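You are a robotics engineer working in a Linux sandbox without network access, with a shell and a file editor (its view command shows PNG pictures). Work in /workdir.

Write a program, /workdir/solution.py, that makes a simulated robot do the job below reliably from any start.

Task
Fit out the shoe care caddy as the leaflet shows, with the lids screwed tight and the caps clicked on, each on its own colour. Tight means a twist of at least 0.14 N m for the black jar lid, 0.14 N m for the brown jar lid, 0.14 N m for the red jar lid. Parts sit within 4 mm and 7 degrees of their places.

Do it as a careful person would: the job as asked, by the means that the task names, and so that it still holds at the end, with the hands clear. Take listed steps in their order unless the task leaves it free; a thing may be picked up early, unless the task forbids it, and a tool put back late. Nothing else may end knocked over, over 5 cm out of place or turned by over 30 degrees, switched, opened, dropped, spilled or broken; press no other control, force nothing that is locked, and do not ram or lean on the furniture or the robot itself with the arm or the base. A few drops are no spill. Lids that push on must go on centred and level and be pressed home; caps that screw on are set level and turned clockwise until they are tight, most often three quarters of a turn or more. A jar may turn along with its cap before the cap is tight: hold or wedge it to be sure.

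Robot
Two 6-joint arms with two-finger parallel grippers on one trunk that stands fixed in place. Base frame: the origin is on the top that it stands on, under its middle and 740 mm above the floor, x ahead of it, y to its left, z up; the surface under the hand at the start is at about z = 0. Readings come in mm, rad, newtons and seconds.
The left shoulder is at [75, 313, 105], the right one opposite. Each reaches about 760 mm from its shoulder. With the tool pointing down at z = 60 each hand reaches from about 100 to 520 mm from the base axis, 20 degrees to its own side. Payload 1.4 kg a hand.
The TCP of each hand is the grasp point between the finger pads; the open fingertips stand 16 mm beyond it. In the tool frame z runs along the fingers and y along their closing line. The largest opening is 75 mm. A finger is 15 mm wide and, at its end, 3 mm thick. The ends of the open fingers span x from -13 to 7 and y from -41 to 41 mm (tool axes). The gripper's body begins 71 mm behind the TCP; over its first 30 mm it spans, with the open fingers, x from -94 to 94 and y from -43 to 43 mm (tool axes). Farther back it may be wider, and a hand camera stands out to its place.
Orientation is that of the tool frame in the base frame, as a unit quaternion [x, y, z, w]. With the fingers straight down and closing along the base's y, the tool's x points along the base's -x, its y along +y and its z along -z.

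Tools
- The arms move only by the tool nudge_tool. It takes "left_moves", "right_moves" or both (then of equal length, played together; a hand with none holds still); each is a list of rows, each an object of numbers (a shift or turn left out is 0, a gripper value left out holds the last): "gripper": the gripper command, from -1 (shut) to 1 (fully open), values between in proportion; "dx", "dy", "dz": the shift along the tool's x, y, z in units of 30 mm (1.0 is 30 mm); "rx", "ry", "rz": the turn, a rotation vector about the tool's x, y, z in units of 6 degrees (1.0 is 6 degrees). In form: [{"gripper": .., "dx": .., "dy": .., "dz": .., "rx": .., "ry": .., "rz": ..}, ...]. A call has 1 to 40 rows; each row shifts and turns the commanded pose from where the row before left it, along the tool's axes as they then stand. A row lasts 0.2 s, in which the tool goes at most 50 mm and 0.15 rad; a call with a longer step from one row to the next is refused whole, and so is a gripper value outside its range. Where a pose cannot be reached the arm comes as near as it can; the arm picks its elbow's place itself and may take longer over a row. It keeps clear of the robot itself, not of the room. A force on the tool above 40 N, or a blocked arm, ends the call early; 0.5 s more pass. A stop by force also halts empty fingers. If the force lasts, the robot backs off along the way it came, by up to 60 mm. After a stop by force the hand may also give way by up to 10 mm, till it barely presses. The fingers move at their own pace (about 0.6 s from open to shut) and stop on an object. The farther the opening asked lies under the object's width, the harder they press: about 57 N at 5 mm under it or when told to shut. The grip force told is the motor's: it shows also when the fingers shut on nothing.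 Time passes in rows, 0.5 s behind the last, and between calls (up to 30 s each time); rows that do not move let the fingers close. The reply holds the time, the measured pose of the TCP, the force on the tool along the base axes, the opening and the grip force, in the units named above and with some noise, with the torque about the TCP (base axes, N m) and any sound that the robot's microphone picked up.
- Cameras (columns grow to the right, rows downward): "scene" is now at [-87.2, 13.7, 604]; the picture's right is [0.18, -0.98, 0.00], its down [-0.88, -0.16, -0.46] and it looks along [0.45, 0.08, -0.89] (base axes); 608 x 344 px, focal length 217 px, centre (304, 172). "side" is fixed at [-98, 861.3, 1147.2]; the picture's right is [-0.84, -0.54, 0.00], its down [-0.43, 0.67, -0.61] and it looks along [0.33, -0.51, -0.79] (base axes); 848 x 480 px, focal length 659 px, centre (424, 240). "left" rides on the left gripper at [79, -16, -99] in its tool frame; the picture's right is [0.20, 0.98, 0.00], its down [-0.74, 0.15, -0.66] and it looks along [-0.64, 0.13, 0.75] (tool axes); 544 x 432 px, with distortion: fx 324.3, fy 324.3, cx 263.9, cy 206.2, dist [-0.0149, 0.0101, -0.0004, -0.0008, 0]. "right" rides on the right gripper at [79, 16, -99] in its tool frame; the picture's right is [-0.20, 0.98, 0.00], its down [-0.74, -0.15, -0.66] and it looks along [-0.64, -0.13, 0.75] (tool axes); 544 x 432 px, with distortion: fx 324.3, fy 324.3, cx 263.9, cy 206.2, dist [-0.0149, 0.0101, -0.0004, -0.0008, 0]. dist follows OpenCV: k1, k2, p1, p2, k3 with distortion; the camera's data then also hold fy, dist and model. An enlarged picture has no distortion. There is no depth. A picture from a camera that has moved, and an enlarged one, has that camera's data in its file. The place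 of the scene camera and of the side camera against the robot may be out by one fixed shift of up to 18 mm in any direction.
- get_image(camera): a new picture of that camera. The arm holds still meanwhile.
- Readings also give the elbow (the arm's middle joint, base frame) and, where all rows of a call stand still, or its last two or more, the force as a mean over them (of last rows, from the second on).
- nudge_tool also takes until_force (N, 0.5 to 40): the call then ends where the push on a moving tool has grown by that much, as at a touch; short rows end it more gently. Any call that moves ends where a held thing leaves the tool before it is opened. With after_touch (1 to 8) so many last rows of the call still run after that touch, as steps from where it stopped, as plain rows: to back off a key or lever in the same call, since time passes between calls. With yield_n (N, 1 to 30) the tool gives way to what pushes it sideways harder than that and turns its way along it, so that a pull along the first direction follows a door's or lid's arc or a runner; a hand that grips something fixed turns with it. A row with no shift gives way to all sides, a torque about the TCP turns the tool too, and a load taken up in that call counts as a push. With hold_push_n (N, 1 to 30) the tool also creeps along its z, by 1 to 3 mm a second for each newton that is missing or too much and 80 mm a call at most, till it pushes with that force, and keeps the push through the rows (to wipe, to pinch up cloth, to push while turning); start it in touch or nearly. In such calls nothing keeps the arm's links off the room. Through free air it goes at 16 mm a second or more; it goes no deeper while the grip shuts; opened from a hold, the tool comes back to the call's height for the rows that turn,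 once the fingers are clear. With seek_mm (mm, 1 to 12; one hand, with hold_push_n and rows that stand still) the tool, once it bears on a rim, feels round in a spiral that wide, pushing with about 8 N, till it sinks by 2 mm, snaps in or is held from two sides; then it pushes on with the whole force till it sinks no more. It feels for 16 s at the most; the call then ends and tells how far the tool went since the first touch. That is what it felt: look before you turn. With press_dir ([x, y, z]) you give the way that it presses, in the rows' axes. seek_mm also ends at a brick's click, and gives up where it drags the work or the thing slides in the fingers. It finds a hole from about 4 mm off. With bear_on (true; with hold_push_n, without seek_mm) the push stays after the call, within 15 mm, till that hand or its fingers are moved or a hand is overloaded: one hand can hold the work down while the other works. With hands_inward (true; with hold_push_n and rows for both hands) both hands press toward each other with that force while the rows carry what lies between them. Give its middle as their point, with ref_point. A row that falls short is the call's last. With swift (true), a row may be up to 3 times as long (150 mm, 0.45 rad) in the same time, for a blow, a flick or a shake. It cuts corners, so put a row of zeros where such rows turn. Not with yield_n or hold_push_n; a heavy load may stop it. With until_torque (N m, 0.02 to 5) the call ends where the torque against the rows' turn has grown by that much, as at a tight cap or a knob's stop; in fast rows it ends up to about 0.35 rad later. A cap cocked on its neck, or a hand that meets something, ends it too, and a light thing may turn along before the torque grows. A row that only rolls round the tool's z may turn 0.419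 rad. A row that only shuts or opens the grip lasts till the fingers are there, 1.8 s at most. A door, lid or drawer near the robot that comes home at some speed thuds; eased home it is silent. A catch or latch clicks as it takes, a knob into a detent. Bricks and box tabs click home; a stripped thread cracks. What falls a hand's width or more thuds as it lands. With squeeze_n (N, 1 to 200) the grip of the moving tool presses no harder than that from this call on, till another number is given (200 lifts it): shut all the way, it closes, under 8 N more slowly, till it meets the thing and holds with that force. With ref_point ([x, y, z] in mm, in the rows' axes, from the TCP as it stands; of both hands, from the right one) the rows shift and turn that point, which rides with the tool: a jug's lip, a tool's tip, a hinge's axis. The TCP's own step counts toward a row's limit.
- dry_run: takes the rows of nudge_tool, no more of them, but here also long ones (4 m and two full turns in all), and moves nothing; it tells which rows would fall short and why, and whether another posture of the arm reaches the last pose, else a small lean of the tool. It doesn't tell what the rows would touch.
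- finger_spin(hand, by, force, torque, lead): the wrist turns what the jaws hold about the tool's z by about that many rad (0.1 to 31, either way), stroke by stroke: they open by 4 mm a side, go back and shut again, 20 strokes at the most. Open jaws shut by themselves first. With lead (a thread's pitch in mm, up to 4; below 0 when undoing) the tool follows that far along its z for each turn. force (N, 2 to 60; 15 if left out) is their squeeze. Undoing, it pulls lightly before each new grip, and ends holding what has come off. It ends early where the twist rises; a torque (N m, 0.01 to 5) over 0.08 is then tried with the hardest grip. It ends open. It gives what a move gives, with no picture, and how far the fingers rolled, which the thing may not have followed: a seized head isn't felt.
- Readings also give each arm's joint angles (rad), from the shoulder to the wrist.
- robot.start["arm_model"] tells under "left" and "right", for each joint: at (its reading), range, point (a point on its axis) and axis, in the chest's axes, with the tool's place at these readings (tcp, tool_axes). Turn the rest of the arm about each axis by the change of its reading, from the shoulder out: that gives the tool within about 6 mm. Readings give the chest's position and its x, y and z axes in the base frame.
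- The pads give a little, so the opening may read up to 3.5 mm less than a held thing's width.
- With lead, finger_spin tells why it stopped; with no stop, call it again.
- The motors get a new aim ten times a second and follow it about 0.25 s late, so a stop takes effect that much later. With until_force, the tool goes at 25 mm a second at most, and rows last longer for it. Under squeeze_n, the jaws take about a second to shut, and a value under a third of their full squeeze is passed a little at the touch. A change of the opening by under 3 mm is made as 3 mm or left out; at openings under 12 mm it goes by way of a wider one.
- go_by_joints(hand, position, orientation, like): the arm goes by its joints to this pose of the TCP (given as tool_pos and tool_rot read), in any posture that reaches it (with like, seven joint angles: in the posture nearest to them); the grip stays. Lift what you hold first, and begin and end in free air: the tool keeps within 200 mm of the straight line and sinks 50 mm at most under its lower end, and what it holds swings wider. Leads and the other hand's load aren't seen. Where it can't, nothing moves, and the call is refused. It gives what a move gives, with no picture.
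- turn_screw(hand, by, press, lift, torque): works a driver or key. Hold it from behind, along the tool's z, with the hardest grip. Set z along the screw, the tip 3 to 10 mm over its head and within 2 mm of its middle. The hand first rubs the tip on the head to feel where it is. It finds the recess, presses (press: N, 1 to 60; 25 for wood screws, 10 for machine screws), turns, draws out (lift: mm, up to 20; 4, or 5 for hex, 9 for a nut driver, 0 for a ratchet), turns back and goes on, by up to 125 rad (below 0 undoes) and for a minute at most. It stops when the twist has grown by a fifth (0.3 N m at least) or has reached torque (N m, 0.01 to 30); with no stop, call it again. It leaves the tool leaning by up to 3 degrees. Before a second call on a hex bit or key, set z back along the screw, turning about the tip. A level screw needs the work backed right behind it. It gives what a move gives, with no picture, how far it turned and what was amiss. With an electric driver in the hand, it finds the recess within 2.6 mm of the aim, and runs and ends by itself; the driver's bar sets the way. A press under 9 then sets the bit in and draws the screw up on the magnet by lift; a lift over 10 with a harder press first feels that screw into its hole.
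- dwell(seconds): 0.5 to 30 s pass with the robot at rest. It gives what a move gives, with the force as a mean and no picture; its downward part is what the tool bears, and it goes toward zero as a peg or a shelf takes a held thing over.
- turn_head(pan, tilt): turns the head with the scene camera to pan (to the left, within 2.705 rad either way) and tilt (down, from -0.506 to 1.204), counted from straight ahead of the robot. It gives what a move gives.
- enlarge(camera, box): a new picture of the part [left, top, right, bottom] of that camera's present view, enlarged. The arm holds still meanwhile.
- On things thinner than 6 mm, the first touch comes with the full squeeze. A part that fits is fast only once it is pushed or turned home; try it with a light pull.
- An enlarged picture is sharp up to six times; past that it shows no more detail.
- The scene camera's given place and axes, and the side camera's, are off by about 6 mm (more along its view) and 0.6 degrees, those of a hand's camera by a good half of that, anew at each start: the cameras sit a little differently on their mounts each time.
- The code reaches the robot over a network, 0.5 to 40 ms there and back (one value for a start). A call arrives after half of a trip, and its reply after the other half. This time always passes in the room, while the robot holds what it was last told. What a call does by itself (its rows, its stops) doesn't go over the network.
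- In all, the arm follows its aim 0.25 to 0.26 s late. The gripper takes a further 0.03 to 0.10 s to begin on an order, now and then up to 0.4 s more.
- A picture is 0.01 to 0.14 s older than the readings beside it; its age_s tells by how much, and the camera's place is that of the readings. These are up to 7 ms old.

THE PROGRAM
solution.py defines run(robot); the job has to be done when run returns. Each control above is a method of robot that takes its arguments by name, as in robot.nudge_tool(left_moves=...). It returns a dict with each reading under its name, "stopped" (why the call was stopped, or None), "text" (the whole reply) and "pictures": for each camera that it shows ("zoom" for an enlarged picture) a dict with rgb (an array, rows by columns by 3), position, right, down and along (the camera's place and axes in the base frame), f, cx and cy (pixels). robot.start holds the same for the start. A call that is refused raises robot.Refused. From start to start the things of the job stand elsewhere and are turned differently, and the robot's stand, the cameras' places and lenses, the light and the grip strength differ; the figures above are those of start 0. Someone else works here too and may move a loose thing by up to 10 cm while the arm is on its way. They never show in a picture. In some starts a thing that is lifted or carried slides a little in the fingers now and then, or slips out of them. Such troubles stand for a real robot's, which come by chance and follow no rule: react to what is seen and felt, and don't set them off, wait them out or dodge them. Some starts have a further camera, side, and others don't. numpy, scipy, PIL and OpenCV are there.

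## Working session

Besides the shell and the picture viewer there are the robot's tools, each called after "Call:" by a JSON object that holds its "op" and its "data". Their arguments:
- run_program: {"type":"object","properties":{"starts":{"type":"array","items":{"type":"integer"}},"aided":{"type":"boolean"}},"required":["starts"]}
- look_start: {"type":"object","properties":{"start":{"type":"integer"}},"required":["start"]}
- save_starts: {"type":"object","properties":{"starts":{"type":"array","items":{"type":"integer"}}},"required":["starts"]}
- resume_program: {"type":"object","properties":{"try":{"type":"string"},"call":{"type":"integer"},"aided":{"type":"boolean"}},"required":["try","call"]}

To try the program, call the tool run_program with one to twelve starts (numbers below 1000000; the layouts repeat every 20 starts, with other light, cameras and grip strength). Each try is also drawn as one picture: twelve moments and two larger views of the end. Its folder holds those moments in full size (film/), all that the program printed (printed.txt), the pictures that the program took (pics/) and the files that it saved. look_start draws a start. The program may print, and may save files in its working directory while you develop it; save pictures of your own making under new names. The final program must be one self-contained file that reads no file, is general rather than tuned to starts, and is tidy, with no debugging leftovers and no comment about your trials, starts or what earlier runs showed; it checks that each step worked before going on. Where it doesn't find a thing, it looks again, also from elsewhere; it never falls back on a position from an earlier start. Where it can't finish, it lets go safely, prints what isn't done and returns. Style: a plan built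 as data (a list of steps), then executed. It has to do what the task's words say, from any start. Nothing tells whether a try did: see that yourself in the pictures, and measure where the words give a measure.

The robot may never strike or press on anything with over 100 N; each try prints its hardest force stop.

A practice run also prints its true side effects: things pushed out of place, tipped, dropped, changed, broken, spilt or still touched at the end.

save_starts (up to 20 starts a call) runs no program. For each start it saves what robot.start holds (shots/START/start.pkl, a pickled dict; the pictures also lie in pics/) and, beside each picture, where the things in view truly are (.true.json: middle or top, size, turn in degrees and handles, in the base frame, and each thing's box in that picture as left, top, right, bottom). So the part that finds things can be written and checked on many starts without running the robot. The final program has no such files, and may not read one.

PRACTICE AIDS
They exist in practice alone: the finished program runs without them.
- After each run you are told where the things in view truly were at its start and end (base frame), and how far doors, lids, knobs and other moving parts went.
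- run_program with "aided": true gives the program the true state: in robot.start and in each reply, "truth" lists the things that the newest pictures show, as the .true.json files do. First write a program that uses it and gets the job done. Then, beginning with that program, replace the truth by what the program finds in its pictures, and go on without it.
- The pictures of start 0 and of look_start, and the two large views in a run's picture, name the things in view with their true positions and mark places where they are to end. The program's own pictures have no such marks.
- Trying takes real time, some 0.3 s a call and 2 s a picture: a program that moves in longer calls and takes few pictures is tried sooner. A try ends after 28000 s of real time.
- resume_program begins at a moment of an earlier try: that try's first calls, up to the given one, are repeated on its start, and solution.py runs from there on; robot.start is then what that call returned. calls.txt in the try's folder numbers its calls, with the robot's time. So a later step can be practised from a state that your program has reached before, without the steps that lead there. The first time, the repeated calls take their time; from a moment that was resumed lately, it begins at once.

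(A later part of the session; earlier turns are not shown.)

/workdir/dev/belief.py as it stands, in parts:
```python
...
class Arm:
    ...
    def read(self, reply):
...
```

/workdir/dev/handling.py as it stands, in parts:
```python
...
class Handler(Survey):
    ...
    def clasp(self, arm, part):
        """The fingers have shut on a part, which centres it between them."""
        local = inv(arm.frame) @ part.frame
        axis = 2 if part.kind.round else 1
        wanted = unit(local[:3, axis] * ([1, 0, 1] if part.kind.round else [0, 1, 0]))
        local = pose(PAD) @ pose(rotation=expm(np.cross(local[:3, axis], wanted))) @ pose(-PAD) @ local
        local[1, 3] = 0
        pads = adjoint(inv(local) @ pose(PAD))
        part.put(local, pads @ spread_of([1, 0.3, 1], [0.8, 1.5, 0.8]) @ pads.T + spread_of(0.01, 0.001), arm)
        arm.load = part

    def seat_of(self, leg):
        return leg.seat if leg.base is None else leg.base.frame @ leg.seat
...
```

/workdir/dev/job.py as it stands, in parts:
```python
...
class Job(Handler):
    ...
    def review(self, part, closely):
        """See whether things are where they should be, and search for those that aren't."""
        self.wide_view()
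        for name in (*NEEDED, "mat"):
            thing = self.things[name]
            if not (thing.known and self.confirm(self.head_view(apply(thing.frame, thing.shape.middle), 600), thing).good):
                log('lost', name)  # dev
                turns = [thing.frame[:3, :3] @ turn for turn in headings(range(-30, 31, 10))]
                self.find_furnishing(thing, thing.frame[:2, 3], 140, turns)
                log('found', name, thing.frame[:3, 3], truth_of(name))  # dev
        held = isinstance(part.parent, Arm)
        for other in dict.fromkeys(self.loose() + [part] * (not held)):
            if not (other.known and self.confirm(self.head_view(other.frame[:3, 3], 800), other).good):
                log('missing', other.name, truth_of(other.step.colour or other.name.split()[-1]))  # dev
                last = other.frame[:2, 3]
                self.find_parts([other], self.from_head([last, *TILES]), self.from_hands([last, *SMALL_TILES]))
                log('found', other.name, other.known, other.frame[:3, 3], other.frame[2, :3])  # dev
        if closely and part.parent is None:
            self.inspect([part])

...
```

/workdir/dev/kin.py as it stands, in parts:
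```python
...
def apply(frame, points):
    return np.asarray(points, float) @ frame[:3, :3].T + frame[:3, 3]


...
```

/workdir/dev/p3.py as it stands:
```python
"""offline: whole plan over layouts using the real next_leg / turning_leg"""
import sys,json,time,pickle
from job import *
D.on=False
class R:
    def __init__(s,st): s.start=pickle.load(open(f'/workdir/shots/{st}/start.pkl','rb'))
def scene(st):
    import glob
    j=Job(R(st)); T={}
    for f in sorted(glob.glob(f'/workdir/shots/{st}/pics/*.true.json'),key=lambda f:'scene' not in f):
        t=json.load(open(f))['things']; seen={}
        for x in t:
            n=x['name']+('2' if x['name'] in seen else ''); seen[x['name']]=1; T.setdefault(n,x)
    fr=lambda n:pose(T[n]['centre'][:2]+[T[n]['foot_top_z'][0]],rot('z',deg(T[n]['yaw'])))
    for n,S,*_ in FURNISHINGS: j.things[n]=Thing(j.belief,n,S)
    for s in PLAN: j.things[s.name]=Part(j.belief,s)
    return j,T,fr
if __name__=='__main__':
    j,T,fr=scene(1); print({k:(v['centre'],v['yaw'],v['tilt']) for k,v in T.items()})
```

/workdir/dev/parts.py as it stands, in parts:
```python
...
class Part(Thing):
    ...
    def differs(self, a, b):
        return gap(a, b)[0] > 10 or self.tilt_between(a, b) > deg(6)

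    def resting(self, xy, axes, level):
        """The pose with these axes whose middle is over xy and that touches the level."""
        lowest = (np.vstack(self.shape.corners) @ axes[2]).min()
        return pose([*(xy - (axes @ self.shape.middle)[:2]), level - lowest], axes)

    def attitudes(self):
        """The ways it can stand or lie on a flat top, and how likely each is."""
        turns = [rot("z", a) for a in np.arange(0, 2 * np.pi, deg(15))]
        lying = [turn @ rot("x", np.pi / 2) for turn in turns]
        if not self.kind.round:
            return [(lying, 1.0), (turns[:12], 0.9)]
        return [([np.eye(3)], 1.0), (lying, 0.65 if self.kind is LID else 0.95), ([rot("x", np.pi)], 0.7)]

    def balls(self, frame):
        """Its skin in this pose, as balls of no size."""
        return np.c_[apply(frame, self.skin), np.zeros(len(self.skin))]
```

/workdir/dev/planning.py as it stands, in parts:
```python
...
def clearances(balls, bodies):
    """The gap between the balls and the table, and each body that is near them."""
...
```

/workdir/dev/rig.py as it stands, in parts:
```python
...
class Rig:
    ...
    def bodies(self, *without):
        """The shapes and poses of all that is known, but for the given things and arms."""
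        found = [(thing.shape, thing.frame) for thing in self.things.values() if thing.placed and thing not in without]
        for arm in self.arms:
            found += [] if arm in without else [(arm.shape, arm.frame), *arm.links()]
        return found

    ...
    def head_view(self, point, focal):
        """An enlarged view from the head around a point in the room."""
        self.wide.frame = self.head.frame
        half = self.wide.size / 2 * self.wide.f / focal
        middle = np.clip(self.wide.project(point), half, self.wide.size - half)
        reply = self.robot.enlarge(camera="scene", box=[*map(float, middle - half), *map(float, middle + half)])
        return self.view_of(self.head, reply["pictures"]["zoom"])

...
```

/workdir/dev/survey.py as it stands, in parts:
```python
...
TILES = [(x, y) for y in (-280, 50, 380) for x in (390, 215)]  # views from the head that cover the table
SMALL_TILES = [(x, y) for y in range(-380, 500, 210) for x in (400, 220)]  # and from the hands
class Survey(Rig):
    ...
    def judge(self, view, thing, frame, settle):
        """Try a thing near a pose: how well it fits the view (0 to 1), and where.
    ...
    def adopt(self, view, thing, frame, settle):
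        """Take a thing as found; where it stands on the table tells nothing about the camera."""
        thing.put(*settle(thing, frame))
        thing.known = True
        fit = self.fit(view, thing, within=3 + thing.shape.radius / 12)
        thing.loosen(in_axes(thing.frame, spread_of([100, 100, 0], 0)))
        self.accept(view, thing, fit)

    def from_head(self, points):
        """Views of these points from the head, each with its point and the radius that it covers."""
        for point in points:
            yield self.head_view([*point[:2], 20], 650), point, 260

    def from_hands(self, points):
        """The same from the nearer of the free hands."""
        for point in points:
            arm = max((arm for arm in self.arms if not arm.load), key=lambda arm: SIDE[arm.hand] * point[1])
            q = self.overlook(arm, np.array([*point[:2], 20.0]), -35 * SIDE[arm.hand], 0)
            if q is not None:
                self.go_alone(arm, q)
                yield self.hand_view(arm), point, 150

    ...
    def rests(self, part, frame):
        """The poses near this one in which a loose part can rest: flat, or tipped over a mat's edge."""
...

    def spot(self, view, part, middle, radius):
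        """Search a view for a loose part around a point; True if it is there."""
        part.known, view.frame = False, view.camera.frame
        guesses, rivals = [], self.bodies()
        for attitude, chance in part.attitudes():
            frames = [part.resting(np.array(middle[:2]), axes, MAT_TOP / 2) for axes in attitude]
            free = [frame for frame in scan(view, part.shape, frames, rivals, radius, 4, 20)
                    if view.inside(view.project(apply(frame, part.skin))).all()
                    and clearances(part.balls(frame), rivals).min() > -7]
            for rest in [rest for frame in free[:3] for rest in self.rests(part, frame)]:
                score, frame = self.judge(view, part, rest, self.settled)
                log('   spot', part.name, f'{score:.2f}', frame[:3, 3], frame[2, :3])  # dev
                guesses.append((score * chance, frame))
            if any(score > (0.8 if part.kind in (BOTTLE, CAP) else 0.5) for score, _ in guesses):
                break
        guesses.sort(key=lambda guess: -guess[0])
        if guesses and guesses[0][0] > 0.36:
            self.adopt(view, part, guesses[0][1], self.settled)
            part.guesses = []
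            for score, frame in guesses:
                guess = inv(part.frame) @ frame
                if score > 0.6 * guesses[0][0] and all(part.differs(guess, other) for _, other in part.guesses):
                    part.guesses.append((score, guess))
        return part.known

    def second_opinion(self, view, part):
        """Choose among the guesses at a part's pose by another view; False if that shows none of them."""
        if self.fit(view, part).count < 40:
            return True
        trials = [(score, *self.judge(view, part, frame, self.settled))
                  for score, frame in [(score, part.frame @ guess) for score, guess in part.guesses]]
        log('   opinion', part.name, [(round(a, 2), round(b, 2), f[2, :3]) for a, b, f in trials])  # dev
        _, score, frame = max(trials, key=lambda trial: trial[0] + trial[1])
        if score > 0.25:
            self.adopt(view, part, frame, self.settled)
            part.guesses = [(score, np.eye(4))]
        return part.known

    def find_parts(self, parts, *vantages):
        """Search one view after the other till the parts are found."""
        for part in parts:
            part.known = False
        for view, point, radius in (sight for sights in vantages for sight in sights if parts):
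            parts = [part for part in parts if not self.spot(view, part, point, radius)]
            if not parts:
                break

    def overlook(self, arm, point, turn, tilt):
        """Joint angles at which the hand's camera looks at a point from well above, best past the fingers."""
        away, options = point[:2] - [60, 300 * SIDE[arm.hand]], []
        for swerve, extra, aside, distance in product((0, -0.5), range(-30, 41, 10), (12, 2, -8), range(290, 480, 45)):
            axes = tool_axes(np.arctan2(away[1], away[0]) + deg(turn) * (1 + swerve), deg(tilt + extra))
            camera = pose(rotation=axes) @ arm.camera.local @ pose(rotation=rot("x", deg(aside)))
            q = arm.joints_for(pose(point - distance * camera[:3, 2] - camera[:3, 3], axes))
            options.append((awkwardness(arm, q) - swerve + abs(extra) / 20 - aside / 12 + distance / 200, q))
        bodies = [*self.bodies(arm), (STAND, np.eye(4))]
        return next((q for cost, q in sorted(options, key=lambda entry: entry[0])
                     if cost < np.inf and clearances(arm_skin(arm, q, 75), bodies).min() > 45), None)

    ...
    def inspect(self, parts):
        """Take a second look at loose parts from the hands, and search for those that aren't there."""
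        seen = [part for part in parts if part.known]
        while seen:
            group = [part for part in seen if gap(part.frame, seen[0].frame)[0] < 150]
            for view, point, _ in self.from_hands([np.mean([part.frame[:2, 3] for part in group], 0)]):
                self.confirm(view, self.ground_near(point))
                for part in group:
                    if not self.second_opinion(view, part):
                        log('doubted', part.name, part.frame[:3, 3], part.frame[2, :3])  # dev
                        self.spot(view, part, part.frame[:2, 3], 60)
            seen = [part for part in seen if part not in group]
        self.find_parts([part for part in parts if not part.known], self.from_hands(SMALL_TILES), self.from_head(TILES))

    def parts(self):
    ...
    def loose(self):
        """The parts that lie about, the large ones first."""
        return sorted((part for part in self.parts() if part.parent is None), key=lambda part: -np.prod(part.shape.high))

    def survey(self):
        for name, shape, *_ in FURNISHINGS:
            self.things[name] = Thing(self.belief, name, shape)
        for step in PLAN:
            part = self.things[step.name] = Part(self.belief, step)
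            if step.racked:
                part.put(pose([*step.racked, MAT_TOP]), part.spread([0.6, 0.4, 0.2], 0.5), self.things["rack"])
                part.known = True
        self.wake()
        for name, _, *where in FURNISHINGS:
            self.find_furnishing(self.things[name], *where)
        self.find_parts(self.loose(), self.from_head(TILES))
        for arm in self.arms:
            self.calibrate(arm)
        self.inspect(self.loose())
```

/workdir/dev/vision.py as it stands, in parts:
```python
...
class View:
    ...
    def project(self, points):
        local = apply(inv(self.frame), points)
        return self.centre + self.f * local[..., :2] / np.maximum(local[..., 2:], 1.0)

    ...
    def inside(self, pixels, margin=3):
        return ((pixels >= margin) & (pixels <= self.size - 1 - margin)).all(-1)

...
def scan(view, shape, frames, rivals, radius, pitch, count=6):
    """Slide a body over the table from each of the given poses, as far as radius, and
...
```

```bash
cd /workdir && cat dev/rig.py && cat dev/planning.py
```

```text
from planning import *
from devlog import *  # dev

# --------------------------------------------------------------------- rig


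class Trouble(Exception):
    """A step did not go as expected."""


def rows_between(poses):
    """The rows of nudge_tool that lead from each pose to the next."""
    twists = [twist_of(a, b) / np.repeat([30.0, deg(6)], 3) for a, b in zip(poses, poses[1:])]
    return [dict(zip(("dx", "dy", "dz", "rx", "ry", "rz"), map(float, twist))) for twist in twists]


def eased(place, pace):
    """Poses along place(0..1) that start and stop gently, at most pace mm apart."""
    probes = [place(share) for share in np.linspace(0, 1, 7)]
    length = 6 * max(max(d, 330 * a) for d, a in map(gap, probes, probes[1:])) / pace
    count = int(np.ceil(length + min(2.0, 0.5 * length) + 1e-6))
    speeds = np.minimum(np.minimum(np.arange(count), np.arange(count)[::-1]) + 1, 3)
    return [place(share) for share in np.cumsum(speeds) / speeds.sum()]


class Rig:
    """The robot with its cameras, and what is known of the things around it."""

    def __init__(self, robot):
        self.robot, self.belief, self.things = robot, Belief(), {}
        self.arms = [Arm(self.belief, hand) for hand in SIDE]
        self.head = Node(self.belief, np.eye(4), np.zeros((6, 6)))
        self.wide, self.snaps = None, 0
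        for arm in self.arms:
            arm.read(robot.start)
            arm.aimed = arm.reading

    def call(self, control, **arguments):
        reply = getattr(self.robot, control)(**arguments)
        for arm in self.arms:
            arm.read(reply)
        self.snaps += "snap" in reply["text"].partition("heard:")[2].partition("\n")[0]
        log_call(self, control, arguments, reply)  # dev
        return reply

    # ---- moving

    def nudge(self, arm, poses, grip=None, touch=False, **options):
        """One call that leads the arm's reading through these poses; grip is an opening in mm.
        In touch with something, the arm is meant to lag behind its aim."""
        rows = rows_between([arm.aimed, *poses]) or [{}]
        if grip is not None:
            rows[0]["gripper"] = float(np.clip(grip / 37.5 - 1, -1, 1))
        reply = self.call("nudge_tool", **{arm.hand + "_moves": rows}, **options)
        log_spring(arm, [] if reply["stopped"] else poses)  # dev
        if reply["stopped"] or "hold_push_n" in options:
            arm.aimed = arm.reading
        elif poses:
            scatter = 0.3 + max(np.multiply(gap(arm.aimed, poses[-1]), [1, 300])) / 150
            arm.aimed = blend(poses[-1], arm.reading, 0.0 if touch else min(scatter, 1.0))
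        if arm.load and not arm.load.fills(arm.opening):
            part, arm.load = arm.load, None
            part.put(part.frame, part.spread(10, 10))
            part.known = False
            raise Trouble(f"the {part.name} slipped out of the fingers")
        return reply

    def follow(self, arm, stations, grip=None, pace=40.0):
        """Pass through these joint angles in free air."""
        poses = []
        for a, b in zip([arm.q, *stations], stations):
            poses += eased(lambda share: forward(arm.hand, a + share * (b - a)), pace)
        for first in range(0, len(poses), 40):
            stopped = self.nudge(arm, poses[first:first + 40], grip)["stopped"]
            if stopped:
                raise Trouble(f"the {arm.hand} arm was stopped on its way: {stopped}")

    def aim(self, arm, tool):
        """What the arm reads when its tool truly has this pose."""
        q = arm.joints_for(tool)
        if slack(q) < -0.02:
            raise Trouble(f"the {arm.hand} arm can't reach there")
        return forward(arm.hand, q)

    def glide(self, arm, tool, pace=12.0, grip=None, **options):
        """Take the tool along a straight line to a pose."""
        start = arm.frame @ inv(arm.reading) @ arm.aimed
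        poses = eased(lambda share: self.aim(arm, blend(start, tool, share)), max(pace, gap(start, tool)[0] / 30))
        return self.nudge(arm, poses, grip, **options)

    def grip(self, arm, opening, **options):
        return self.nudge(arm, [], opening, **options)

    # ---- looking

    def bodies(self, *without):
        """The shapes and poses of all that is known, but for the given things and arms."""
        found = [(thing.shape, thing.frame) for thing in self.things.values() if thing.placed and thing not in without]
        for arm in self.arms:
            found += [] if arm in without else [(arm.shape, arm.frame), *arm.links()]
        return found

    def view_of(self, camera, picture):
        view = View(picture, camera.frame)
        view.camera = camera
        balance(view, self.bodies())
        log_view(self, view, picture)  # dev
        return view

    def hand_view(self, arm):
        return self.view_of(arm.camera, self.robot.get_image(camera=arm.hand)["pictures"][arm.hand])

    def wide_view(self):
        self.wide = self.view_of(self.head, self.robot.get_image(camera="scene")["pictures"]["scene"])
        return self.wide

    def head_view(self, point, focal):
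        """An enlarged view from the head around a point in the room."""
        self.wide.frame = self.head.frame
        half = self.wide.size / 2 * self.wide.f / focal
        middle = np.clip(self.wide.project(point), half, self.wide.size - half)
        reply = self.robot.enlarge(camera="scene", box=[*map(float, middle - half), *map(float, middle + half)])
        return self.view_of(self.head, reply["pictures"]["zoom"])

    def fit(self, view, thing, doubt=0.0, within=FAR):
        """Fit a thing in a view, starting from the belief with some more doubt, or within so many mm of it."""
        view.frame, frame = view.camera.frame, thing.frame
        riders = [other for other in self.things.values() if other.done and other.parent is thing]
        spread, others = self.belief.relative(view.camera, thing)[2] + doubt, self.bodies(thing, *riders)
        spread = np.linalg.inv(np.linalg.inv(spread) + np.linalg.inv(spread_of(within, FAR)))

        def edges_at(place):
            return outline(view, thing.shape, place, others, [(rider.shape, rider.local) for rider in riders])

        points, tangents = edges_at(frame)[:2]
        if len(points) < 8:
            return Fit(frame, np.zeros((6, 6)))
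        scale = view.f * np.mean(1 / np.linalg.norm(apply(frame, points) - view.frame[:3, 3], axis=1))
        if scale > 1.2 * thing.finest:
            view, scale = view.shrunk(scale / thing.finest), thing.finest
        jacobian = edge_geometry(view, frame, points, tangents)[2]
        blur = np.sqrt(np.mean(np.sum(jacobian @ spread * jacobian, 1)))
        fit = align(view, edges_at, frame, frame, spread, (5, 3, 2, 2)) if blur < 3.5 else Fit(frame, np.zeros((6, 6)))
        if fit.merit < (0.75 if blur < 2.5 else 0.85) and blur > 1.0:
            searched = search(view, edges_at, frame, spread)
            fit = searched if searched.merit > fit.merit + 0.02 and searched.hits > fit.hits else fit
        fit.good = fit.merit > 0.5 and fit.count >= min(15 + 4 * blur, 150)
        # Neighbouring edges share their errors, so many count little more than a few.
        fit.trust = min(40 / max(fit.count, 40) * 0.5 / (0.25 + (0.25 * scale) ** 2), 1.0)
        log_fit(self, view, thing, fit, blur, spread)  # dev
        return fit

    def accept(self, view, thing, fit):
        """Correct the belief by a fit."""
        self.belief.absorb(view.camera, thing, inv(view.camera.frame) @ fit.frame, fit.information, fit.trust)

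    def sight(self, view, thing, doubt=None):
        """Look for a thing where it should be, and take in what is seen."""
        fit = self.fit(view, thing, 0.0 if doubt is None else doubt)
        if fit.good:
            if doubt is not None:
                thing.loosen(doubt)
            self.accept(view, thing, fit)
        return fit
from parts import *

# ---------------------------------------------------------------- planning

LEEWAY = 16.0  # the least clearance on the way
TIPS = (0, 0, 16)  # the fingertips, in the tool's frame
STAND = Shape(tubes=[(0, 0, 0, 55, 0, 70, DARK), (-20, 0, 0, 45, 70, 300, DARK), (-60, 0, 0, 60, 300, 600, DARK)],
              vague=[(box(15, 105, s * 195, s * 405, 0, 10), DARK) for s in BOTH], step=FAR)


@lru_cache(maxsize=None)
def gripper_skin(opening):
    """Points on the fingers and balls that fill the gripper: x, y, z and radius."""
    balls = [(x, y, -83, 12) for x in (-82, -63, -44, -25, -6) for y in (-33, -11, 11, 33)]
    balls += [(-44, 0, z, 36) for z in (-118, -150)] + [(x, 0, -110, 14) for x in (5, 30, 55)] + [(79, 0, -104, 30)]
    for z in np.linspace(FINGER[0, 0], FINGER[-1, 0], 14):
        x0, x1, inner, outer = (np.interp(-z, -FINGER[:, 0], column) for column in FINGER.T[1:])
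        for s in BOTH:
            balls += [(x, s * (opening / 2 + outer), z, 0) for x in np.linspace(x0, x1, int((x1 - x0) / 9) + 2)]
            balls += [(x, s * (opening / 2 + inner), z, 0) for x in (x0, x1)]
    return np.array(balls, float)


def arm_skin(arm, q, opening, load=None):
    """The balls that fill the arm at these readings; load is a part and its pose in the hand."""
    tool, points, spins = chain(arm.hand, arm.actual(q))
    hand = gripper_skin(round(opening))
    elbow, knuckle, wrist = points[2:5]
    balls = [np.c_[apply(tool, hand[:, :3]), hand[:, 3]],
             np.c_[[wrist, wrist + 55 * spins[4], knuckle, 0.7 * knuckle + 0.3 * elbow], [42, 38, 50, 42]]]
    if load:
        balls.append(load[0].balls(tool @ load[1]))
    return np.vstack(balls)


def clearances(balls, bodies):
    """The gap between the balls and the table, and each body that is near them."""
    gaps = [(balls[:, 2] - balls[:, 3]).min()]
    for shape, frame in bodies:
        local = (balls[:, :3] - frame[:3, 3]) @ frame[:3, :3]
        near = np.maximum(shape.low - local, local - shape.high).max(1) < balls[:, 3] + 25
        if near.any():
            gaps.append((shape.distance(local[near]) - balls[near, 3]).min())
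    return np.array(gaps)


def own_room(hand, q):
    """The gap between the hand and the upper arm or its foot."""
    tool, points, _ = chain(hand, q)
    balls, gaps = apply(tool, [(79, -16 * SIDE[hand], -119), (-36, 0, -54)]), []
    for a, b, girth in ((points[1], points[2], 0), (points[0] * [1, 1, 0], points[0], 10)):
        share = np.clip((balls - a) @ (b - a) / ((b - a) @ (b - a)), 0, 1)
        gaps.append(np.linalg.norm(balls - a - share[:, None] * (b - a), axis=1) - [66, 112] - girth)
    return np.min(gaps)


def awkwardness(arm, q):
    """A cost for joint angles; infinite when they are out of reach."""
    if slack(q) < 0.03:
        return np.inf
    room = own_room(arm.hand, q) if q[2] > 1.8 else FAR
    if room < 11:
        return np.inf
    return (2 * np.exp(-slack(q) / 0.08) + 4 * np.exp(-(q[2] - LOW[2]) / 0.25) + 8 * np.exp(-room / 12)
            + 0.4 * q[4] ** 2 + 0.1 * q[5] ** 2)


@dataclass
class Stance:
    """Where the tool is as it takes or sets down a part, and the ways there."""
    rest: np.ndarray  # the part's pose
    tool: np.ndarray
    back: np.ndarray  # the open hand, drawn back
    lifted: np.ndarray  # the hand with the part lifted clear
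    cost: float
    sweep: float = 0.0  # how far the hand can turn a lid from here


@dataclass
class Leg:
    """One carry of a part, from a stance to a stance."""
    arm: Arm
    hold: np.ndarray  # the part's pose in the hand
    source: Stance
    target: Stance
    cost: float
    base: Thing = None  # what the part is set on; None for the table
    seat: np.ndarray = None  # its pose there
    strain: tuple = (0.0, 0.0, 0.0)  # on the seat: the hand's turn, its push, and a correction of that


def holds(part, lying):
    """The poses that a part may have in the hand, with their costs, the best first."""
    tilts = range(-170, 181, 10) if lying else range(-20, 51, 10)
    found = [(0.3 * rank + min(((tilt - 15) / 35) ** 2, 1.5), inv(pose([x, 0, z], tool_axes(0, deg(tilt))) @ pose(-PAD)))
             for rank, (x, z) in enumerate(part.kind.spots) for tilt in tilts]
    return sorted(found, key=lambda entry: entry[0])


def twins(part, rest):
    """The poses in which a part looks the same and can be taken with a level grip."""
    if not part.kind.round:
        return [rest, rest @ pose(rotation=rot("z", np.pi))]
    if abs(rest[2, 2]) > 0.7:
        level, turns = -np.arctan2(rest[1, 0], rest[0, 0]) * np.sign(rest[2, 2]), np.arange(36) * 10
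    else:
        level, turns = np.arctan2(rest[2, 1], rest[2, 0]), (0, 180, 12, -12, 168, 192)
    return [rest @ pose(rotation=rot("z", level + deg(turn))) for turn in turns]


def tipped(tool, pivot, swing, angle):
    """The tool turned about a point so that it points farther away from the shoulder."""
    turn = expm(-angle * rot("z", swing)[:, 1])
    return pose(pivot + turn @ (tool[:3, 3] - pivot), turn @ tool[:3, :3])


def stand_off(part, hold):
    """How far the hand draws back for its fingertips to clear the part."""
    points = apply(hold, part.skin)
    return float(np.clip(32 - points[np.abs(points[:, 0]) < 30, 2].min(), 40, 75))


class Planner:
    """Finds grasps and ways for one part among the bodies around it."""

    def __init__(self, part, bodies, room=2.0):
        self.part, self.bodies, self.memory = part, [*bodies, (STAND, np.eye(4))], {}
        self.room = room  # the least clearance at a grasp

    def crowding(self, arm, tool, opening, extra=()):
        """A cost for how near the hand comes to other things; infinite when it touches."""
        gaps = clearances(arm_skin(arm, arm.joints_for(tool), opening), [*self.bodies, *extra])
        return np.inf if gaps.min() < self.room else float(np.sum(4 * np.exp(-gaps / 4)))

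    def rise(self):
        """How far the part has to be lifted to come out of where it is."""
        return next((z for z in range(15, 55, 5)
                     if clearances(self.part.balls(shifted(self.part.frame, z * UP)), self.bodies).min() > 5), 55)

    def options(self, arm, hold, rest, rise):
        """The stances for each twin of the pose, with only the cost of their joint angles."""
        back = pose([0, 0, -stand_off(self.part, hold)])
        for twin in twins(self.part, rest):
            tool = twin @ inv(hold)
            stance = Stance(twin, tool, tool @ back, shifted(tool, rise * UP), np.inf)
            if tool[2, 2] < 0.35:
                stance.cost = awkwardness(arm, arm.joints_for(tool))
            q, excess = arm.joints_for(stance.back) if stance.cost < np.inf else None, 0.0
            if q is not None and q[3] > HIGH[3] - 0.06:
                excess = min(q[3] - HIGH[3] + 0.08, deg(15))
                stance.back = tipped(stance.back, apply(stance.back, TIPS), q[0], excess)
            if stance.cost < np.inf:
                ends = (awkwardness(arm, arm.joints_for(end)) for end in (stance.back, stance.lifted))
                stance.cost = max(stance.cost, *ends) + 8 * excess
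            yield stance

    def stance(self, arm, hold, rest, rise, margin, near=None):
        """The best stance at a pose of the part, or None; margin is the fingers' gap
        to the part when open, and near is a pose of the tool to keep close to."""
        options = [s for s in self.options(arm, hold, rest, rise) if s.cost < np.inf]
        for stance in options:
            stance.cost += 0 if near is None else 3 * gap(stance.tool, near)[1]
        best, opening = None, self.part.kind.width + 2 * margin
        for stance in sorted(options, key=lambda s: s.cost):
            if best and stance.cost >= best.cost:
                break
            stance.cost += self.crowding(arm, stance.tool, opening, [(self.part.shape, stance.rest)])
            if stance.cost < (best.cost if best else np.inf):
                ways = (blend(stance.tool, stance.back, 0.4), stance.back, blend(stance.tool, stance.lifted, 0.5),
                        stance.lifted)
                stance.cost += max(self.crowding(arm, tool, opening) for tool in ways)
            if stance.cost < (best.cost if best else np.inf):
                best = stance
        return best

    def turning_stance(self, arm, hold, rest, rise, margin):
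        """The stance from which the hand can turn a lid farthest clockwise, or None."""
        options, opening = list(self.options(arm, hold, rest, rise)), self.part.kind.width + 2 * margin
        for stance in options:
            if stance.cost < np.inf:
                stance.cost += self.crowding(arm, stance.tool, opening)
        best, best_cost = None, np.inf
        for first, stance in enumerate(options):
            for count in range(2, 10):
                costs = [options[first - k].cost for k in range(count + 1)]
                cost = 0.5 * (max(costs) + np.mean(costs)) + 14 / count
                if cost < best_cost and self.crowding(arm, stance.back, opening) < np.inf:
                    best, best_cost = replace(stance, cost=cost, sweep=deg(10 * count)), cost
        return best

    def leg(self, arms, start, goal, lying=False, bound=np.inf):
        """The best carry between two sites, or None.  A site gives the stance for an arm and a hold."""
        best = None
        for arm in arms:
            for number, (cost, hold) in enumerate(holds(self.part, lying)):
                stances = []
                for site in (goal, start):
                    if cost < bound:
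                        key = (site, arm.hand, lying, number)
                        if key not in self.memory:
                            self.memory[key] = site(arm, hold)
                        stances.append(self.memory[key])
                        cost += stances[-1].cost if stances[-1] else np.inf
                if cost < bound and self.way(arm, arm.joints_for(stances[1].lifted), arm.joints_for(stances[0].lifted),
                                             self.part.kind.width, (self.part, hold)):
                    best, bound = Leg(arm, hold, stances[1], stances[0], cost), cost
        return best

    def ladder(self, arm, q, opening, load):
        """Joint angles that climb from q, tipping the hand outward only as far as it has to."""
        def room(joints):
            return clearances(arm_skin(arm, joints, opening, load), self.bodies).min()

        rungs, rooms = [q], [room(q)]
        for _ in range(16):
            tool = arm.tool_at(rungs[-1])
            pivot, swing, options = apply(tool, load[1][:3, 3] if load else TIPS), rungs[-1][0], []
            for tip, inward in ((0, 0), (4, 0), (0, 8), (8, 0), (4, 8), (12, 0), (8, 12), (0, -8), (8, -8), (4, -20)):
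                step = 14 * UP - inward * rot("z", swing)[:, 0]
                joints = arm.joints_for(shifted(tipped(tool, pivot, swing, deg(tip)), step))
                if (slack(joints) >= min(0.05, slack(rungs[-1])) and joints[2] > min(0.6, rungs[-1][2] - 0.01)
                        and own_room(arm.hand, joints) >= min(15, own_room(arm.hand, rungs[-1]))):
                    options.append((room(joints), joints))
                    if options[-1][0] >= min(rooms[-1] - 0.5, LEEWAY):
                        break
            best = max(options, key=lambda entry: entry[0], default=(-np.inf, None))
            if best[0] < min(rooms[-1] - 0.5, 4.0):
                break
            rooms.append(best[0])
            rungs.append(best[1])
        return rungs, rooms

    def free(self, arm, a, b, opening, load, leeway):
        count = int(np.abs((b - a) * [500, 500, 400, 280, 220, 160]).max() / 18) + 2
        probes = (a + (b - a) * (k + 1) / count for k in np.argsort(np.arange(1, count) * 0.618 % 1))
        return all(clearances(arm_skin(arm, q, opening, load), self.bodies).min() >= leeway and own_room(arm.hand, q) > 8
                   for q in probes)

    def way(self, arm, start, goal, opening, load=None):
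        """Joint angles to pass from start to goal, or None."""
        (up, up_rooms), (down, down_rooms) = (self.ladder(arm, q, opening, load) for q in (start, goal))
        pairs = [(i, j) for i in range(len(up)) for j in range(len(down)) if min(up_rooms[i], down_rooms[j]) >= LEEWAY]
        pairs.sort(key=lambda pair: sum(pair) + 0.5 * max(pair))
        for i, j in pairs[:40:2] + pairs[40::6] + pairs[-1:]:
            if self.free(arm, up[i], down[j], opening, load, LEEWAY):
                return up[:i + 1] + down[j::-1]
        for i, j in pairs[-1:]:
            high = np.array([(up[i][0] + down[j][0]) / 2, 0.0, 1.3, 0.9, 0.0, (up[i][5] + down[j][5]) / 2])
            if all(self.free(arm, q, high, opening, load, LEEWAY) for q in (up[i], down[j])):
                return up[:i + 1] + [high] + down[j::-1]
        return None
```

```bash
cd /workdir && cat dev/arm.py 2>/dev/null | head -5; ls dev; cat dev/belief.py; cat dev/build.py dev/head.txt dev/stub.txt dev/mock2.py
```

```text
__pycache__
basic.py
belief.py
build.py
bundle.py
d2.py
dbg.py
devlog.py
dims.py
e1.py
e2.py
e3.py
e4.py
e9.py
ed.py
f1.py
f2.py
f3.pkl
f3.py
g0.py
g1.pkl
g1.py
g2.py
g3.pkl
g3.py
g4.py
g5.py
g6.py
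g7.py
h1.py
h2.py
h3.py
h4.py
h5.py
h6.py
handling.py
head.txt
job.py
k0.py
k1.py
kin.py
lg
mock.py
mock2.py
models.py
mont.py
offl.py
p1.py
p2.py
p3.py
parts.py
planning.py
q1.py
q2.py
q3.py
q4.py
q5.py
refit.py
rig.py
s1.pkl
s1.py
s2.py
s3.py
s4.py
s5.py
s6.py
s7.py
s9.py
solid.py
spring.py
spring2.py
stub.txt
survey.py
t1.py
t2.pkl
t2.py
t3.py
t4.py
t5.py
tr
vision.py
vision_v1.txt
vv.py
vz.py
x.py
from models import *
from scipy.linalg import block_diag

# ------------------------------------------------------------------ belief
# The arms' readings, the cameras' places and the things' poses are all a little
# wrong.  One extended Kalman filter corrects them together from the pictures.


def spread_of(shift, turn):
    """Covariance of a twist from its standard deviations in mm and degrees."""
    return np.diag(np.square(np.r_[np.broadcast_to(shift, 3), deg(np.broadcast_to(turn, 3))]))


class Belief:
    def __init__(self):
        self.cover, self.members = np.zeros((0, 0)), []

    def enrol(self, member, cover):
        member.slot = slice(len(self.cover), len(self.cover) + len(cover))
        self.cover = block_diag(self.cover, cover)
        self.members.append(member)

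    def redefine(self, slot, jacobian, noise):
        """The error in slot becomes a linear function of all errors, plus noise."""
        rows = jacobian @ self.cover
        self.cover[slot, :], self.cover[:, slot] = rows, rows.T
        self.cover[slot, slot] = rows @ jacobian.T + noise

    def relative(self, viewer, thing):
        """The thing's pose seen from the viewer, with the Jacobian and covariance of its twist."""
        (eye, eye_jacobian), (frame, jacobian) = viewer.where(), thing.where()
        jacobian = jacobian - adjoint(inv(frame) @ eye) @ eye_jacobian
        return inv(eye) @ frame, jacobian, jacobian @ self.cover @ jacobian.T + spread_of(0.02, 0.005)

    def absorb(self, camera, thing, fitted, information, trust=1.0, with_prior=True):
        """Take in a measured pose; with_prior if it was fitted with the present belief as its prior."""
        expected, _, spread = self.relative(camera, thing)
        pull = with_prior * trust * np.linalg.solve(spread, twist_of(expected, fitted))
        weight, total = trust * information, np.zeros(len(self.cover))
        for _ in range(3):
            expected, jacobian, spread = self.relative(camera, thing)
            gain = self.cover @ jacobian.T @ np.linalg.inv(np.eye(6) + weight @ spread)
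            step = gain @ (weight @ (twist_of(expected, fitted) + jacobian @ total) + pull) - total
            for member in self.members:
                member.correct(step[member.slot])
            total += step
        self.cover -= gain @ weight @ jacobian @ self.cover
        self.cover = (self.cover + self.cover.T) / 2


class Node:
    """An uncertain pose, in the room or riding on a parent."""

    def __init__(self, belief, local, spread, parent=None):
        self.belief, self.local, self.parent = belief, local, parent
        belief.enrol(self, spread)

    @property
    def frame(self):
        return self.local if self.parent is None else self.parent.frame @ self.local

    def where(self):
        """The pose in the room, and how its twist depends on all errors."""
        jacobian = np.zeros((6, len(self.belief.cover)))
        jacobian[:, self.slot] = np.eye(6)
        if self.parent is None:
            return self.local, jacobian
        base, base_jacobian = self.parent.where()
        return base @ self.local, jacobian + adjoint(inv(self.local)) @ base_jacobian

    def correct(self, step):
        self.local = nudged(self.local, step)

    def loosen(self, spread):
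        self.belief.cover[self.slot, self.slot] += spread

    def put(self, local, spread, parent=None):
        """Forget the pose and begin anew."""
        self.local, self.parent = local, parent
        self.belief.redefine(self.slot, np.zeros((6, len(self.belief.cover))), spread)

    def ride(self, parent, spread):
        """Keep the present pose, but go with another parent (None: the room) from now on."""
        local, jacobian = self.where() if parent is None else self.belief.relative(parent, self)[:2]
        self.belief.redefine(self.slot, jacobian, spread)
        self.local, self.parent = local, parent


class Thing(Node):
    finest = 1.3  # px a mm; beyond that the rounding of its edges shows

    def __init__(self, belief, name, shape):
        super().__init__(belief, np.eye(4), np.zeros((6, 6)))
        self.name, self.shape, self.known, self.done = name, shape, False, False

    @property
    def placed(self):
        """Whether its pose is known, and that of what it rides on."""
        return self.known and (not isinstance(self.parent, Thing) or self.parent.placed)


class Arm:
    """An arm's readings, and a model of how far they are from the truth: an offset
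    of each joint, the sag of three joints, and a rest that changes as it moves."""

    REST = spread_of(1.2, 0.25)
    finest = 5.0
    MOUNT = {"left": (-0.59897, -0.48817, 1.30398), "right": (-0.51452, -0.63244, 1.6899)}

    def __init__(self, belief, hand):
        self.belief, self.hand = belief, hand
        self.errors, self.q, self.reading, self.opening, self.load = np.zeros(15), None, None, 75.0, None
        self.aimed = None  # what it would read in free air under its present command
        belief.enrol(self, block_diag(np.diag(deg([3, 3, 3, 3, 3, 4.5, 1, 1, 1]) ** 2), self.REST))
        mount = pose([79.1, -16.4 * SIDE[hand], -98.9], expm(self.MOUNT[hand]))
        self.camera = Node(belief, mount, spread_of([2.5, 2.5, 4.5], 0.3), self)

    def read(self, reply):
        hand, before = self.hand, self.q
        self.reading = pose(reply[hand + "_tool_pos"], Rotation.from_quat(reply[hand + "_tool_rot"]).as_matrix())
        self.opening, self.force = reply[hand + "_grip_width"], np.array(reply[hand + "_force"])
        self.moment, self.squeezing = np.array(reply[hand + "_moment"]), reply[hand + "_finger_force"] > 5
        self.q = inverse(hand, self.reading)
        if self.q is None:
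            self.q = joints_of(hand, reply[hand + "_joint angles"])
        moved = 0.0 if before is None else np.linalg.norm(self.q - before)
        if moved > 0.003:
            keep, rest = 0.985 * np.exp(-moved / 1.2), slice(self.slot.start + 9, self.slot.stop)
            jacobian = keep * np.eye(len(self.belief.cover))[rest]
            self.belief.redefine(rest, jacobian, (1 - keep ** 2) * self.REST)
            self.errors[9:] *= keep

    def bends(self, q):
        """How the true joint angles depend on the offsets and sags."""
        upper, fore, hand = np.sin(q[1]), np.sin(q[1] + q[2] - FORE_BEND), np.sin(q[1] + q[2] + q[3])
        levers = [upper + 0.7 * fore + 0.2 * hand, fore + 0.3 * hand, hand]
        return np.c_[np.eye(6), np.eye(6)[:, 1:4] * levers]

    def actual(self, q):
        return q + self.bends(q) @ self.errors[:9]

    def tool_at(self, q):
        return nudged(forward(self.hand, self.actual(q)), self.errors[9:])

    def joints_for(self, tool):
        """The readings at which the tool truly has this pose, or None."""
        actual = inverse(self.hand, nudged(tool, -self.errors[9:]))
        if actual is None:
            return None
        return actual - self.bends(actual - self.errors[:6]) @ self.errors[:9]

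    @property
    def frame(self):
        return self.tool_at(self.q)

    def where(self):
        frame = self.frame
        _, points, spins = chain(self.hand, self.actual(self.q))
        by_joint = np.vstack([(np.cross(spins, frame[:3, 3] - points) @ frame[:3, :3]).T, (spins @ frame[:3, :3]).T])
        jacobian = np.zeros((6, len(self.belief.cover)))
        jacobian[:, self.slot] = np.c_[by_joint @ self.bends(self.q), np.eye(6)]
        return frame, jacobian

    def correct(self, step):
        self.errors += step

    @property
    def shape(self):
        return gripper_shape(round(self.opening * 2) / 2)

    def links(self):
        """Rough bodies for the upper arm, the forearm and the wrist."""
        _, points, spins = chain(self.hand, self.actual(self.q))
        ways = unit(np.diff(points[1:5], axis=0))
        return [(shape, pose(point, np.array([np.cross(spins[1], way), spins[1], way]).T))
                for shape, point, way in zip(LINKS, points[1:], ways)]
"""build.py [out] [--dev]: the single file"""
import re,sys,ast
MODS='kin solid vision models belief parts planning rig survey handling job'.split()
dev='--dev' in sys.argv
out=[a for a in sys.argv[1:] if not a.startswith('--')]
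body=[]
for m in MODS:
    lines=[l for l in open(f'/workdir/dev/{m}.py').read().split('\n') if not re.match(r'(from \S+ import|import) ',l) and (dev or not l.rstrip().endswith('# dev'))]
    body.append('\n'.join(lines).strip('\n'))
head=open('/workdir/dev/head.txt').read()
if dev: head="import os; os.environ['OMP_NUM_THREADS']='1'; import sys; sys.path.insert(0,'/workdir/dev')\n"+head+"\n"+open('/workdir/dev/devlog.py').read().replace('from vision import *\n','')
src=head.rstrip('\n')+'\n\n\n'+'\n\n\n'.join(body)+'\n'
ast.parse(src)
open(out[0] if out else '/workdir/solution.py','w').write(src)
print(len(src.split('\n')),'lines; longest',max(map(len,src.split('\n'))))
"""Fits out the shoe care caddy.

Every thing has a solid model whose edges are fitted to the pictures.  One filter
corrects the things' poses, the cameras' places and the arms' readings together.
PLAN lists the leaflet's steps; Job works through them and checks each one.
"""
from copy import copy
from dataclasses import dataclass, replace
from functools import lru_cache
from itertools import product

import cv2
import numpy as np
from scipy.linalg import block_diag
from scipy.ndimage import distance_transform_edt
from scipy.spatial import ConvexHull
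from scipy.spatial.transform import Rotation
import os; os.environ['OMP_NUM_THREADS']='1'
import sys; sys.path.insert(0,'/workdir/dev')
from job import *
"""replay the head part of the survey from logged views"""
from vv import *
from job import *
from p3 import scene
class Mock:
    Refused=KeyError
    def __init__(s,run,st):
        s.start=pickle.load(open(f'/workdir/shots/{st%20}/start.pkl','rb')); s.r=dict(s.start); s.L=[]
        for n in range(3,12):
            p=loadview(run,n)[1]
            if p['rgb'].shape[1]==608: s.L.append(p)
    def nudge_tool(s,**k):
        for h in SIDE:
            T=pose(s.r[h+'_tool_pos'],Rotation.from_quat(s.r[h+'_tool_rot']).as_matrix())
            for row in k.get(h+'_moves',[]): T=nudged(T,np.array([row.get(n,0) for n in 'dx dy dz rx ry rz'.split()])*np.repeat([30,deg(6)],3))
            s.r[h+'_tool_pos']=T[:3,3]; s.r[h+'_tool_rot']=Rotation.from_matrix(T[:3,:3]).as_quat()
        return s.r
    def turn_head(s,**k): return s.r
    def get_image(s,camera): return {'pictures':{'scene':s.L[0]}}
    def enlarge(s,camera,box):
        w=s.L[0]; z=608/(box[2]-box[0]); f=w['f']*z; cx=(w['cx']-box[0])*z; cy=(w['cy']-box[1])*z
        def warp(p):
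            k=p['f']/f; M=np.array([[k,0,p['cx']-0.5-k*(cx-0.5)],[0,k,p['cy']-0.5-k*(cy-0.5)]])
            fl=cv2.INTER_CUBIC|cv2.WARP_INVERSE_MAP
            return cv2.warpAffine(p['rgb'],M,(608,344),flags=fl),cv2.warpAffine(np.ones((344,608),np.uint8),M,(608,344),flags=cv2.INTER_NEAREST|cv2.WARP_INVERSE_MAP)>0
        out=warp(w)[0].astype(np.float32)
        for im,m in sorted((warp(p) for p in s.L[1:]),key=lambda e:e[1].sum()):
            m=cv2.erode(m.astype(np.uint8),np.ones((3,3)))>0
            if m.sum()>100: out[m]=im[m]*(np.median(out[m],0)/np.median(im[m],0))
        return {'pictures':{'zoom':{**w,'rgb':out.clip(0,255).astype(np.uint8),'f':f,'cx':cx,'cy':cy}}}
def report(j,st):
    _,T,fr=scene(st%20); E=[]
    for p in [j.things['caddy']]+j.loose():
        k=[n for n in T if n.startswith(p.name.split()[0]) and n.endswith(p.name.split()[-1])] if p.name!='caddy' else ['shoe care caddy']
        m=apply(p.frame,p.shape.middle); tilt=np.degrees(np.arccos(min(p.frame[2,2],1)))
        E.append((p,m-T[k[0]]['centre'],tilt,T[k[0]]['tilt']) if k else (p,None,tilt,m))
    med=np.median([e[1] for e in E if e[1] is not None],0)*[1,1,0]; out=[]
    for p,e,t,tt in E:
        if not p.known: out.append(p.name+' MISSING')
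        elif e is None: out.append(f'{p.name} {tt.round()} t{t:.0f}')
        elif np.abs(e-med).max()>6 or abs(t-tt)>4: out.append(f'{p.name} err {(e-med).round()} tilt {t:.0f}/{tt}')
    return re.sub(r' +',' ',f'{st} {out}')
import re,shutil
if __name__=='__main__':
    for st in eval(sys.argv[2]):
        d=f'/workdir/runs/m{st}_'; shutil.rmtree(d,ignore_errors=True); os.makedirs(d); os.chdir(d); D.f=None; D.views=0; D.on=True
        s=Job(Mock(f'{sys.argv[1]}_start{st}',st)); s.calibrate=lambda arm:None; s.inspect=lambda p:None; t0=time.process_time(); s.survey()
        L=open('log.txt').read()
        print(report(s,st),f'{time.process_time()-t0:.0f}s',re.findall(r'furnishing caddy \[(.*)',L.replace('np.float64',''))[0].count('('),[m for m in re.findall(r'caddy: share (\S+)',L)][-1],{p.name:len(p.guesses) for p in s.loose() if len(p.guesses)>1},flush=True)
```

```bash
cd /workdir/dev && cat ed.py && python - <<'E'
from ed import *
s=open('survey.py').read()
a=s.index("    def from_head(self, points):"); b=s.index("    def from_hands(self, points):")
s=s[:a]+s[b:]
s=s.replace('''        """The same from the nearer of the free hands."""
''','''        """Views of these points from the nearer free hand, each with its point and the radius that it covers."""
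''')
a=s.index("    def spot(self, view, part, middle, radius):"); b=s.index("    def second_opinion(")
s=s[:a]+'''    def guess(self, part, view, middle, radius):
        """Poses around a point in which a view may show a loose part, with their scores."""
        view.frame, guesses, rivals = view.camera.frame, [], self.bodies()
        for attitude, chance in part.attitudes():
            frames = [part.resting(np.array(middle[:2]), axes, MAT_TOP / 2) for axes in attitude]
            free = [frame for frame in scan(view, part.shape, frames, rivals, radius, 4, 20)
                    if view.inside(view.project(apply(frame, part.skin))).all()
                    and clearances(part.balls(frame), rivals).min() > -7]
            for rest in [rest for frame in free[:3] for rest in self.rests(part, frame)]:
                score, frame = self.judge(view, part, rest, self.settled)
                log('   spot', part.name, f'{score:.2f}', frame[:3, 3], frame[2, :3])  # dev
                guesses.append((score * chance, frame, view))
            if any(score > (0.8 if part.kind in (BOTTLE, CAP) else 0.5) for score, *_ in guesses):
                break
        return guesses

    def spot(self, part, sights):
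        """Search views for a loose part; True if it is there."""
        part.known, guesses = False, []
        for sight in sights:
            guesses = sorted(guesses + self.guess(part, *sight), key=lambda guess: -guess[0])
            if guesses and guesses[0][0] > 0.62:
                break
        if guesses and guesses[0][0] > 0.36:
            best, frame, view = guesses[0]
            self.adopt(view, part, frame, self.settled)
            part.guesses = []
            for score, frame, _ in guesses:
                guess = inv(part.frame) @ frame
                if score > 0.6 * best and all(part.differs(guess, other) for _, other in part.guesses):
                    part.guesses.append((score, guess))
        return part.known

'''+s[b:]
a=s.index("    def find_parts(self, parts, *vantages):"); b=s.index("    def overlook(")
s=s[:a]+'''    def search_by_head(self, parts, points):
        """Search around these points for those of the parts that aren't known."""
        missing = [part for part in parts if not part.known]
        sights = [(self.head_view([*point[:2], 20], 650), point, 260) for point in points if missing]
        for part in missing:
            self.spot(part, sights)

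    def search_by_hands(self, parts, points):
        for point in points:
            missing = [part for part in parts if not part.known]
            for sight, part in product(self.from_hands([point] if missing else []), missing):
                self.spot(part, [sight])

'''+s[b:]
s=s.replace("self.spot(view, part, part.frame[:2, 3], 60)","self.spot(part, [(view, part.frame[:2, 3], 60)])")
s=s.replace("        self.find_parts([part for part in parts if not part.known], self.from_hands(SMALL_TILES), self.from_head(TILES))\n",
"        self.search_by_hands(parts, SMALL_TILES)\n        self.search_by_head(parts, TILES)\n")
s=s.replace("self.find_parts(self.loose(), self.from_head(TILES))","self.search_by_head(self.loose(), TILES)")
open('survey.py','w').write(s)
s=open('job.py').read()
s=s.replace('''                last = other.frame[:2, 3]
                self.find_parts([other], self.from_head([last, *TILES]), self.from_hands([last, *SMALL_TILES]))
''','''                other.known, last = False, other.frame[:2, 3]
                self.search_by_head([other], [last, *TILES])
                self.search_by_hands([other], [last, *SMALL_TILES])
''')
open('job.py','w').write(s)
s=open('handling.py').read()
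s=s.replace('''        arm.load = part

''','''        arm.load, part.guesses = part, [(0.0, np.eye(4))]

''')
open('handling.py','w').write(s)
E
grep -n "find_parts\|from_head" *.py | grep -v "^mock\|^s[0-9]"; export OMP_NUM_THREADS=1; (python mock2.py 036 "[18,4,9,13]" & python mock2.py 036 "[0,14,15,17]"; wait)
```

```text
def sub(path,old,new,cnt=1):
    s=open(path).read(); assert old in s,(path,old); open(path,'w').write(s.replace(old,new) if cnt==0 else s.replace(old,new,cnt))
def between(path,a,b,new):
    s=open(path).read(); i=s.index(a); j=len(s) if b is None else s.index(b,i); open(path,'w').write(s[:i]+new+s[j:])
e9.py:2:between('survey.py','    def level_under','    def find_parts','''    def rests(self, part, frame):
0 ['white cap [ 475. -148. 20.] t0', 'blue cap [ 424. -118. 20.] t0'] 52s 12 0.79 {'white cap': 4, 'blue cap': 3}
18 ['white cap [413. 21. 12.] t0', 'blue cap [ 384. -106. 20.] t0'] 79s 12 0.86 {'blue cap': 3}
14 ['white cap [ 507. -200. 12.] t0', 'blue cap [447. -79. 12.] t0'] 69s 12 0.84 {'white bottle': 5, 'blue bottle': 2, 'blue cap': 3}
4 ['white cap [ 499. -113. 12.] t0', 'blue cap [ 467. -186. 20.] t0'] 87s 12 0.86 {'brown lid': 4, 'red lid': 2, 'white cap': 4, 'blue cap': 2}
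15 ['white cap [ 502. -299. 12.] t0', 'blue cap [466. -56. 12.] t0'] 59s 12 0.72 {'blue bottle': 3, 'black lid': 2, 'white cap': 5, 'blue cap': 3}
17 ['white cap [ 536. -143. 12.] t0', 'blue cap [462. -93. 20.] t0'] 44s 12 0.85 {'white bottle': 2, 'blue bottle': 2}
9 ['white cap [ 539. -161. 15.] t90', 'blue cap [ 426. -191. 20.] t0'] 76s 12 0.87 {'blue bottle': 4, 'white cap': 4, 'blue cap': 3}
13 ['blue bottle err [ 25. -21. -32.] tilt 90/0', 'white cap [ 484. -249. 18.] t18', 'blue cap [ 529. -225. 12.] t0'] 102s 12 0.84 {'red jar': 2, 'blue bottle': 3, 'black lid': 2, 'brown lid': 2, 'red lid': 2, 'white cap': 9, 'blue cap': 3}
```

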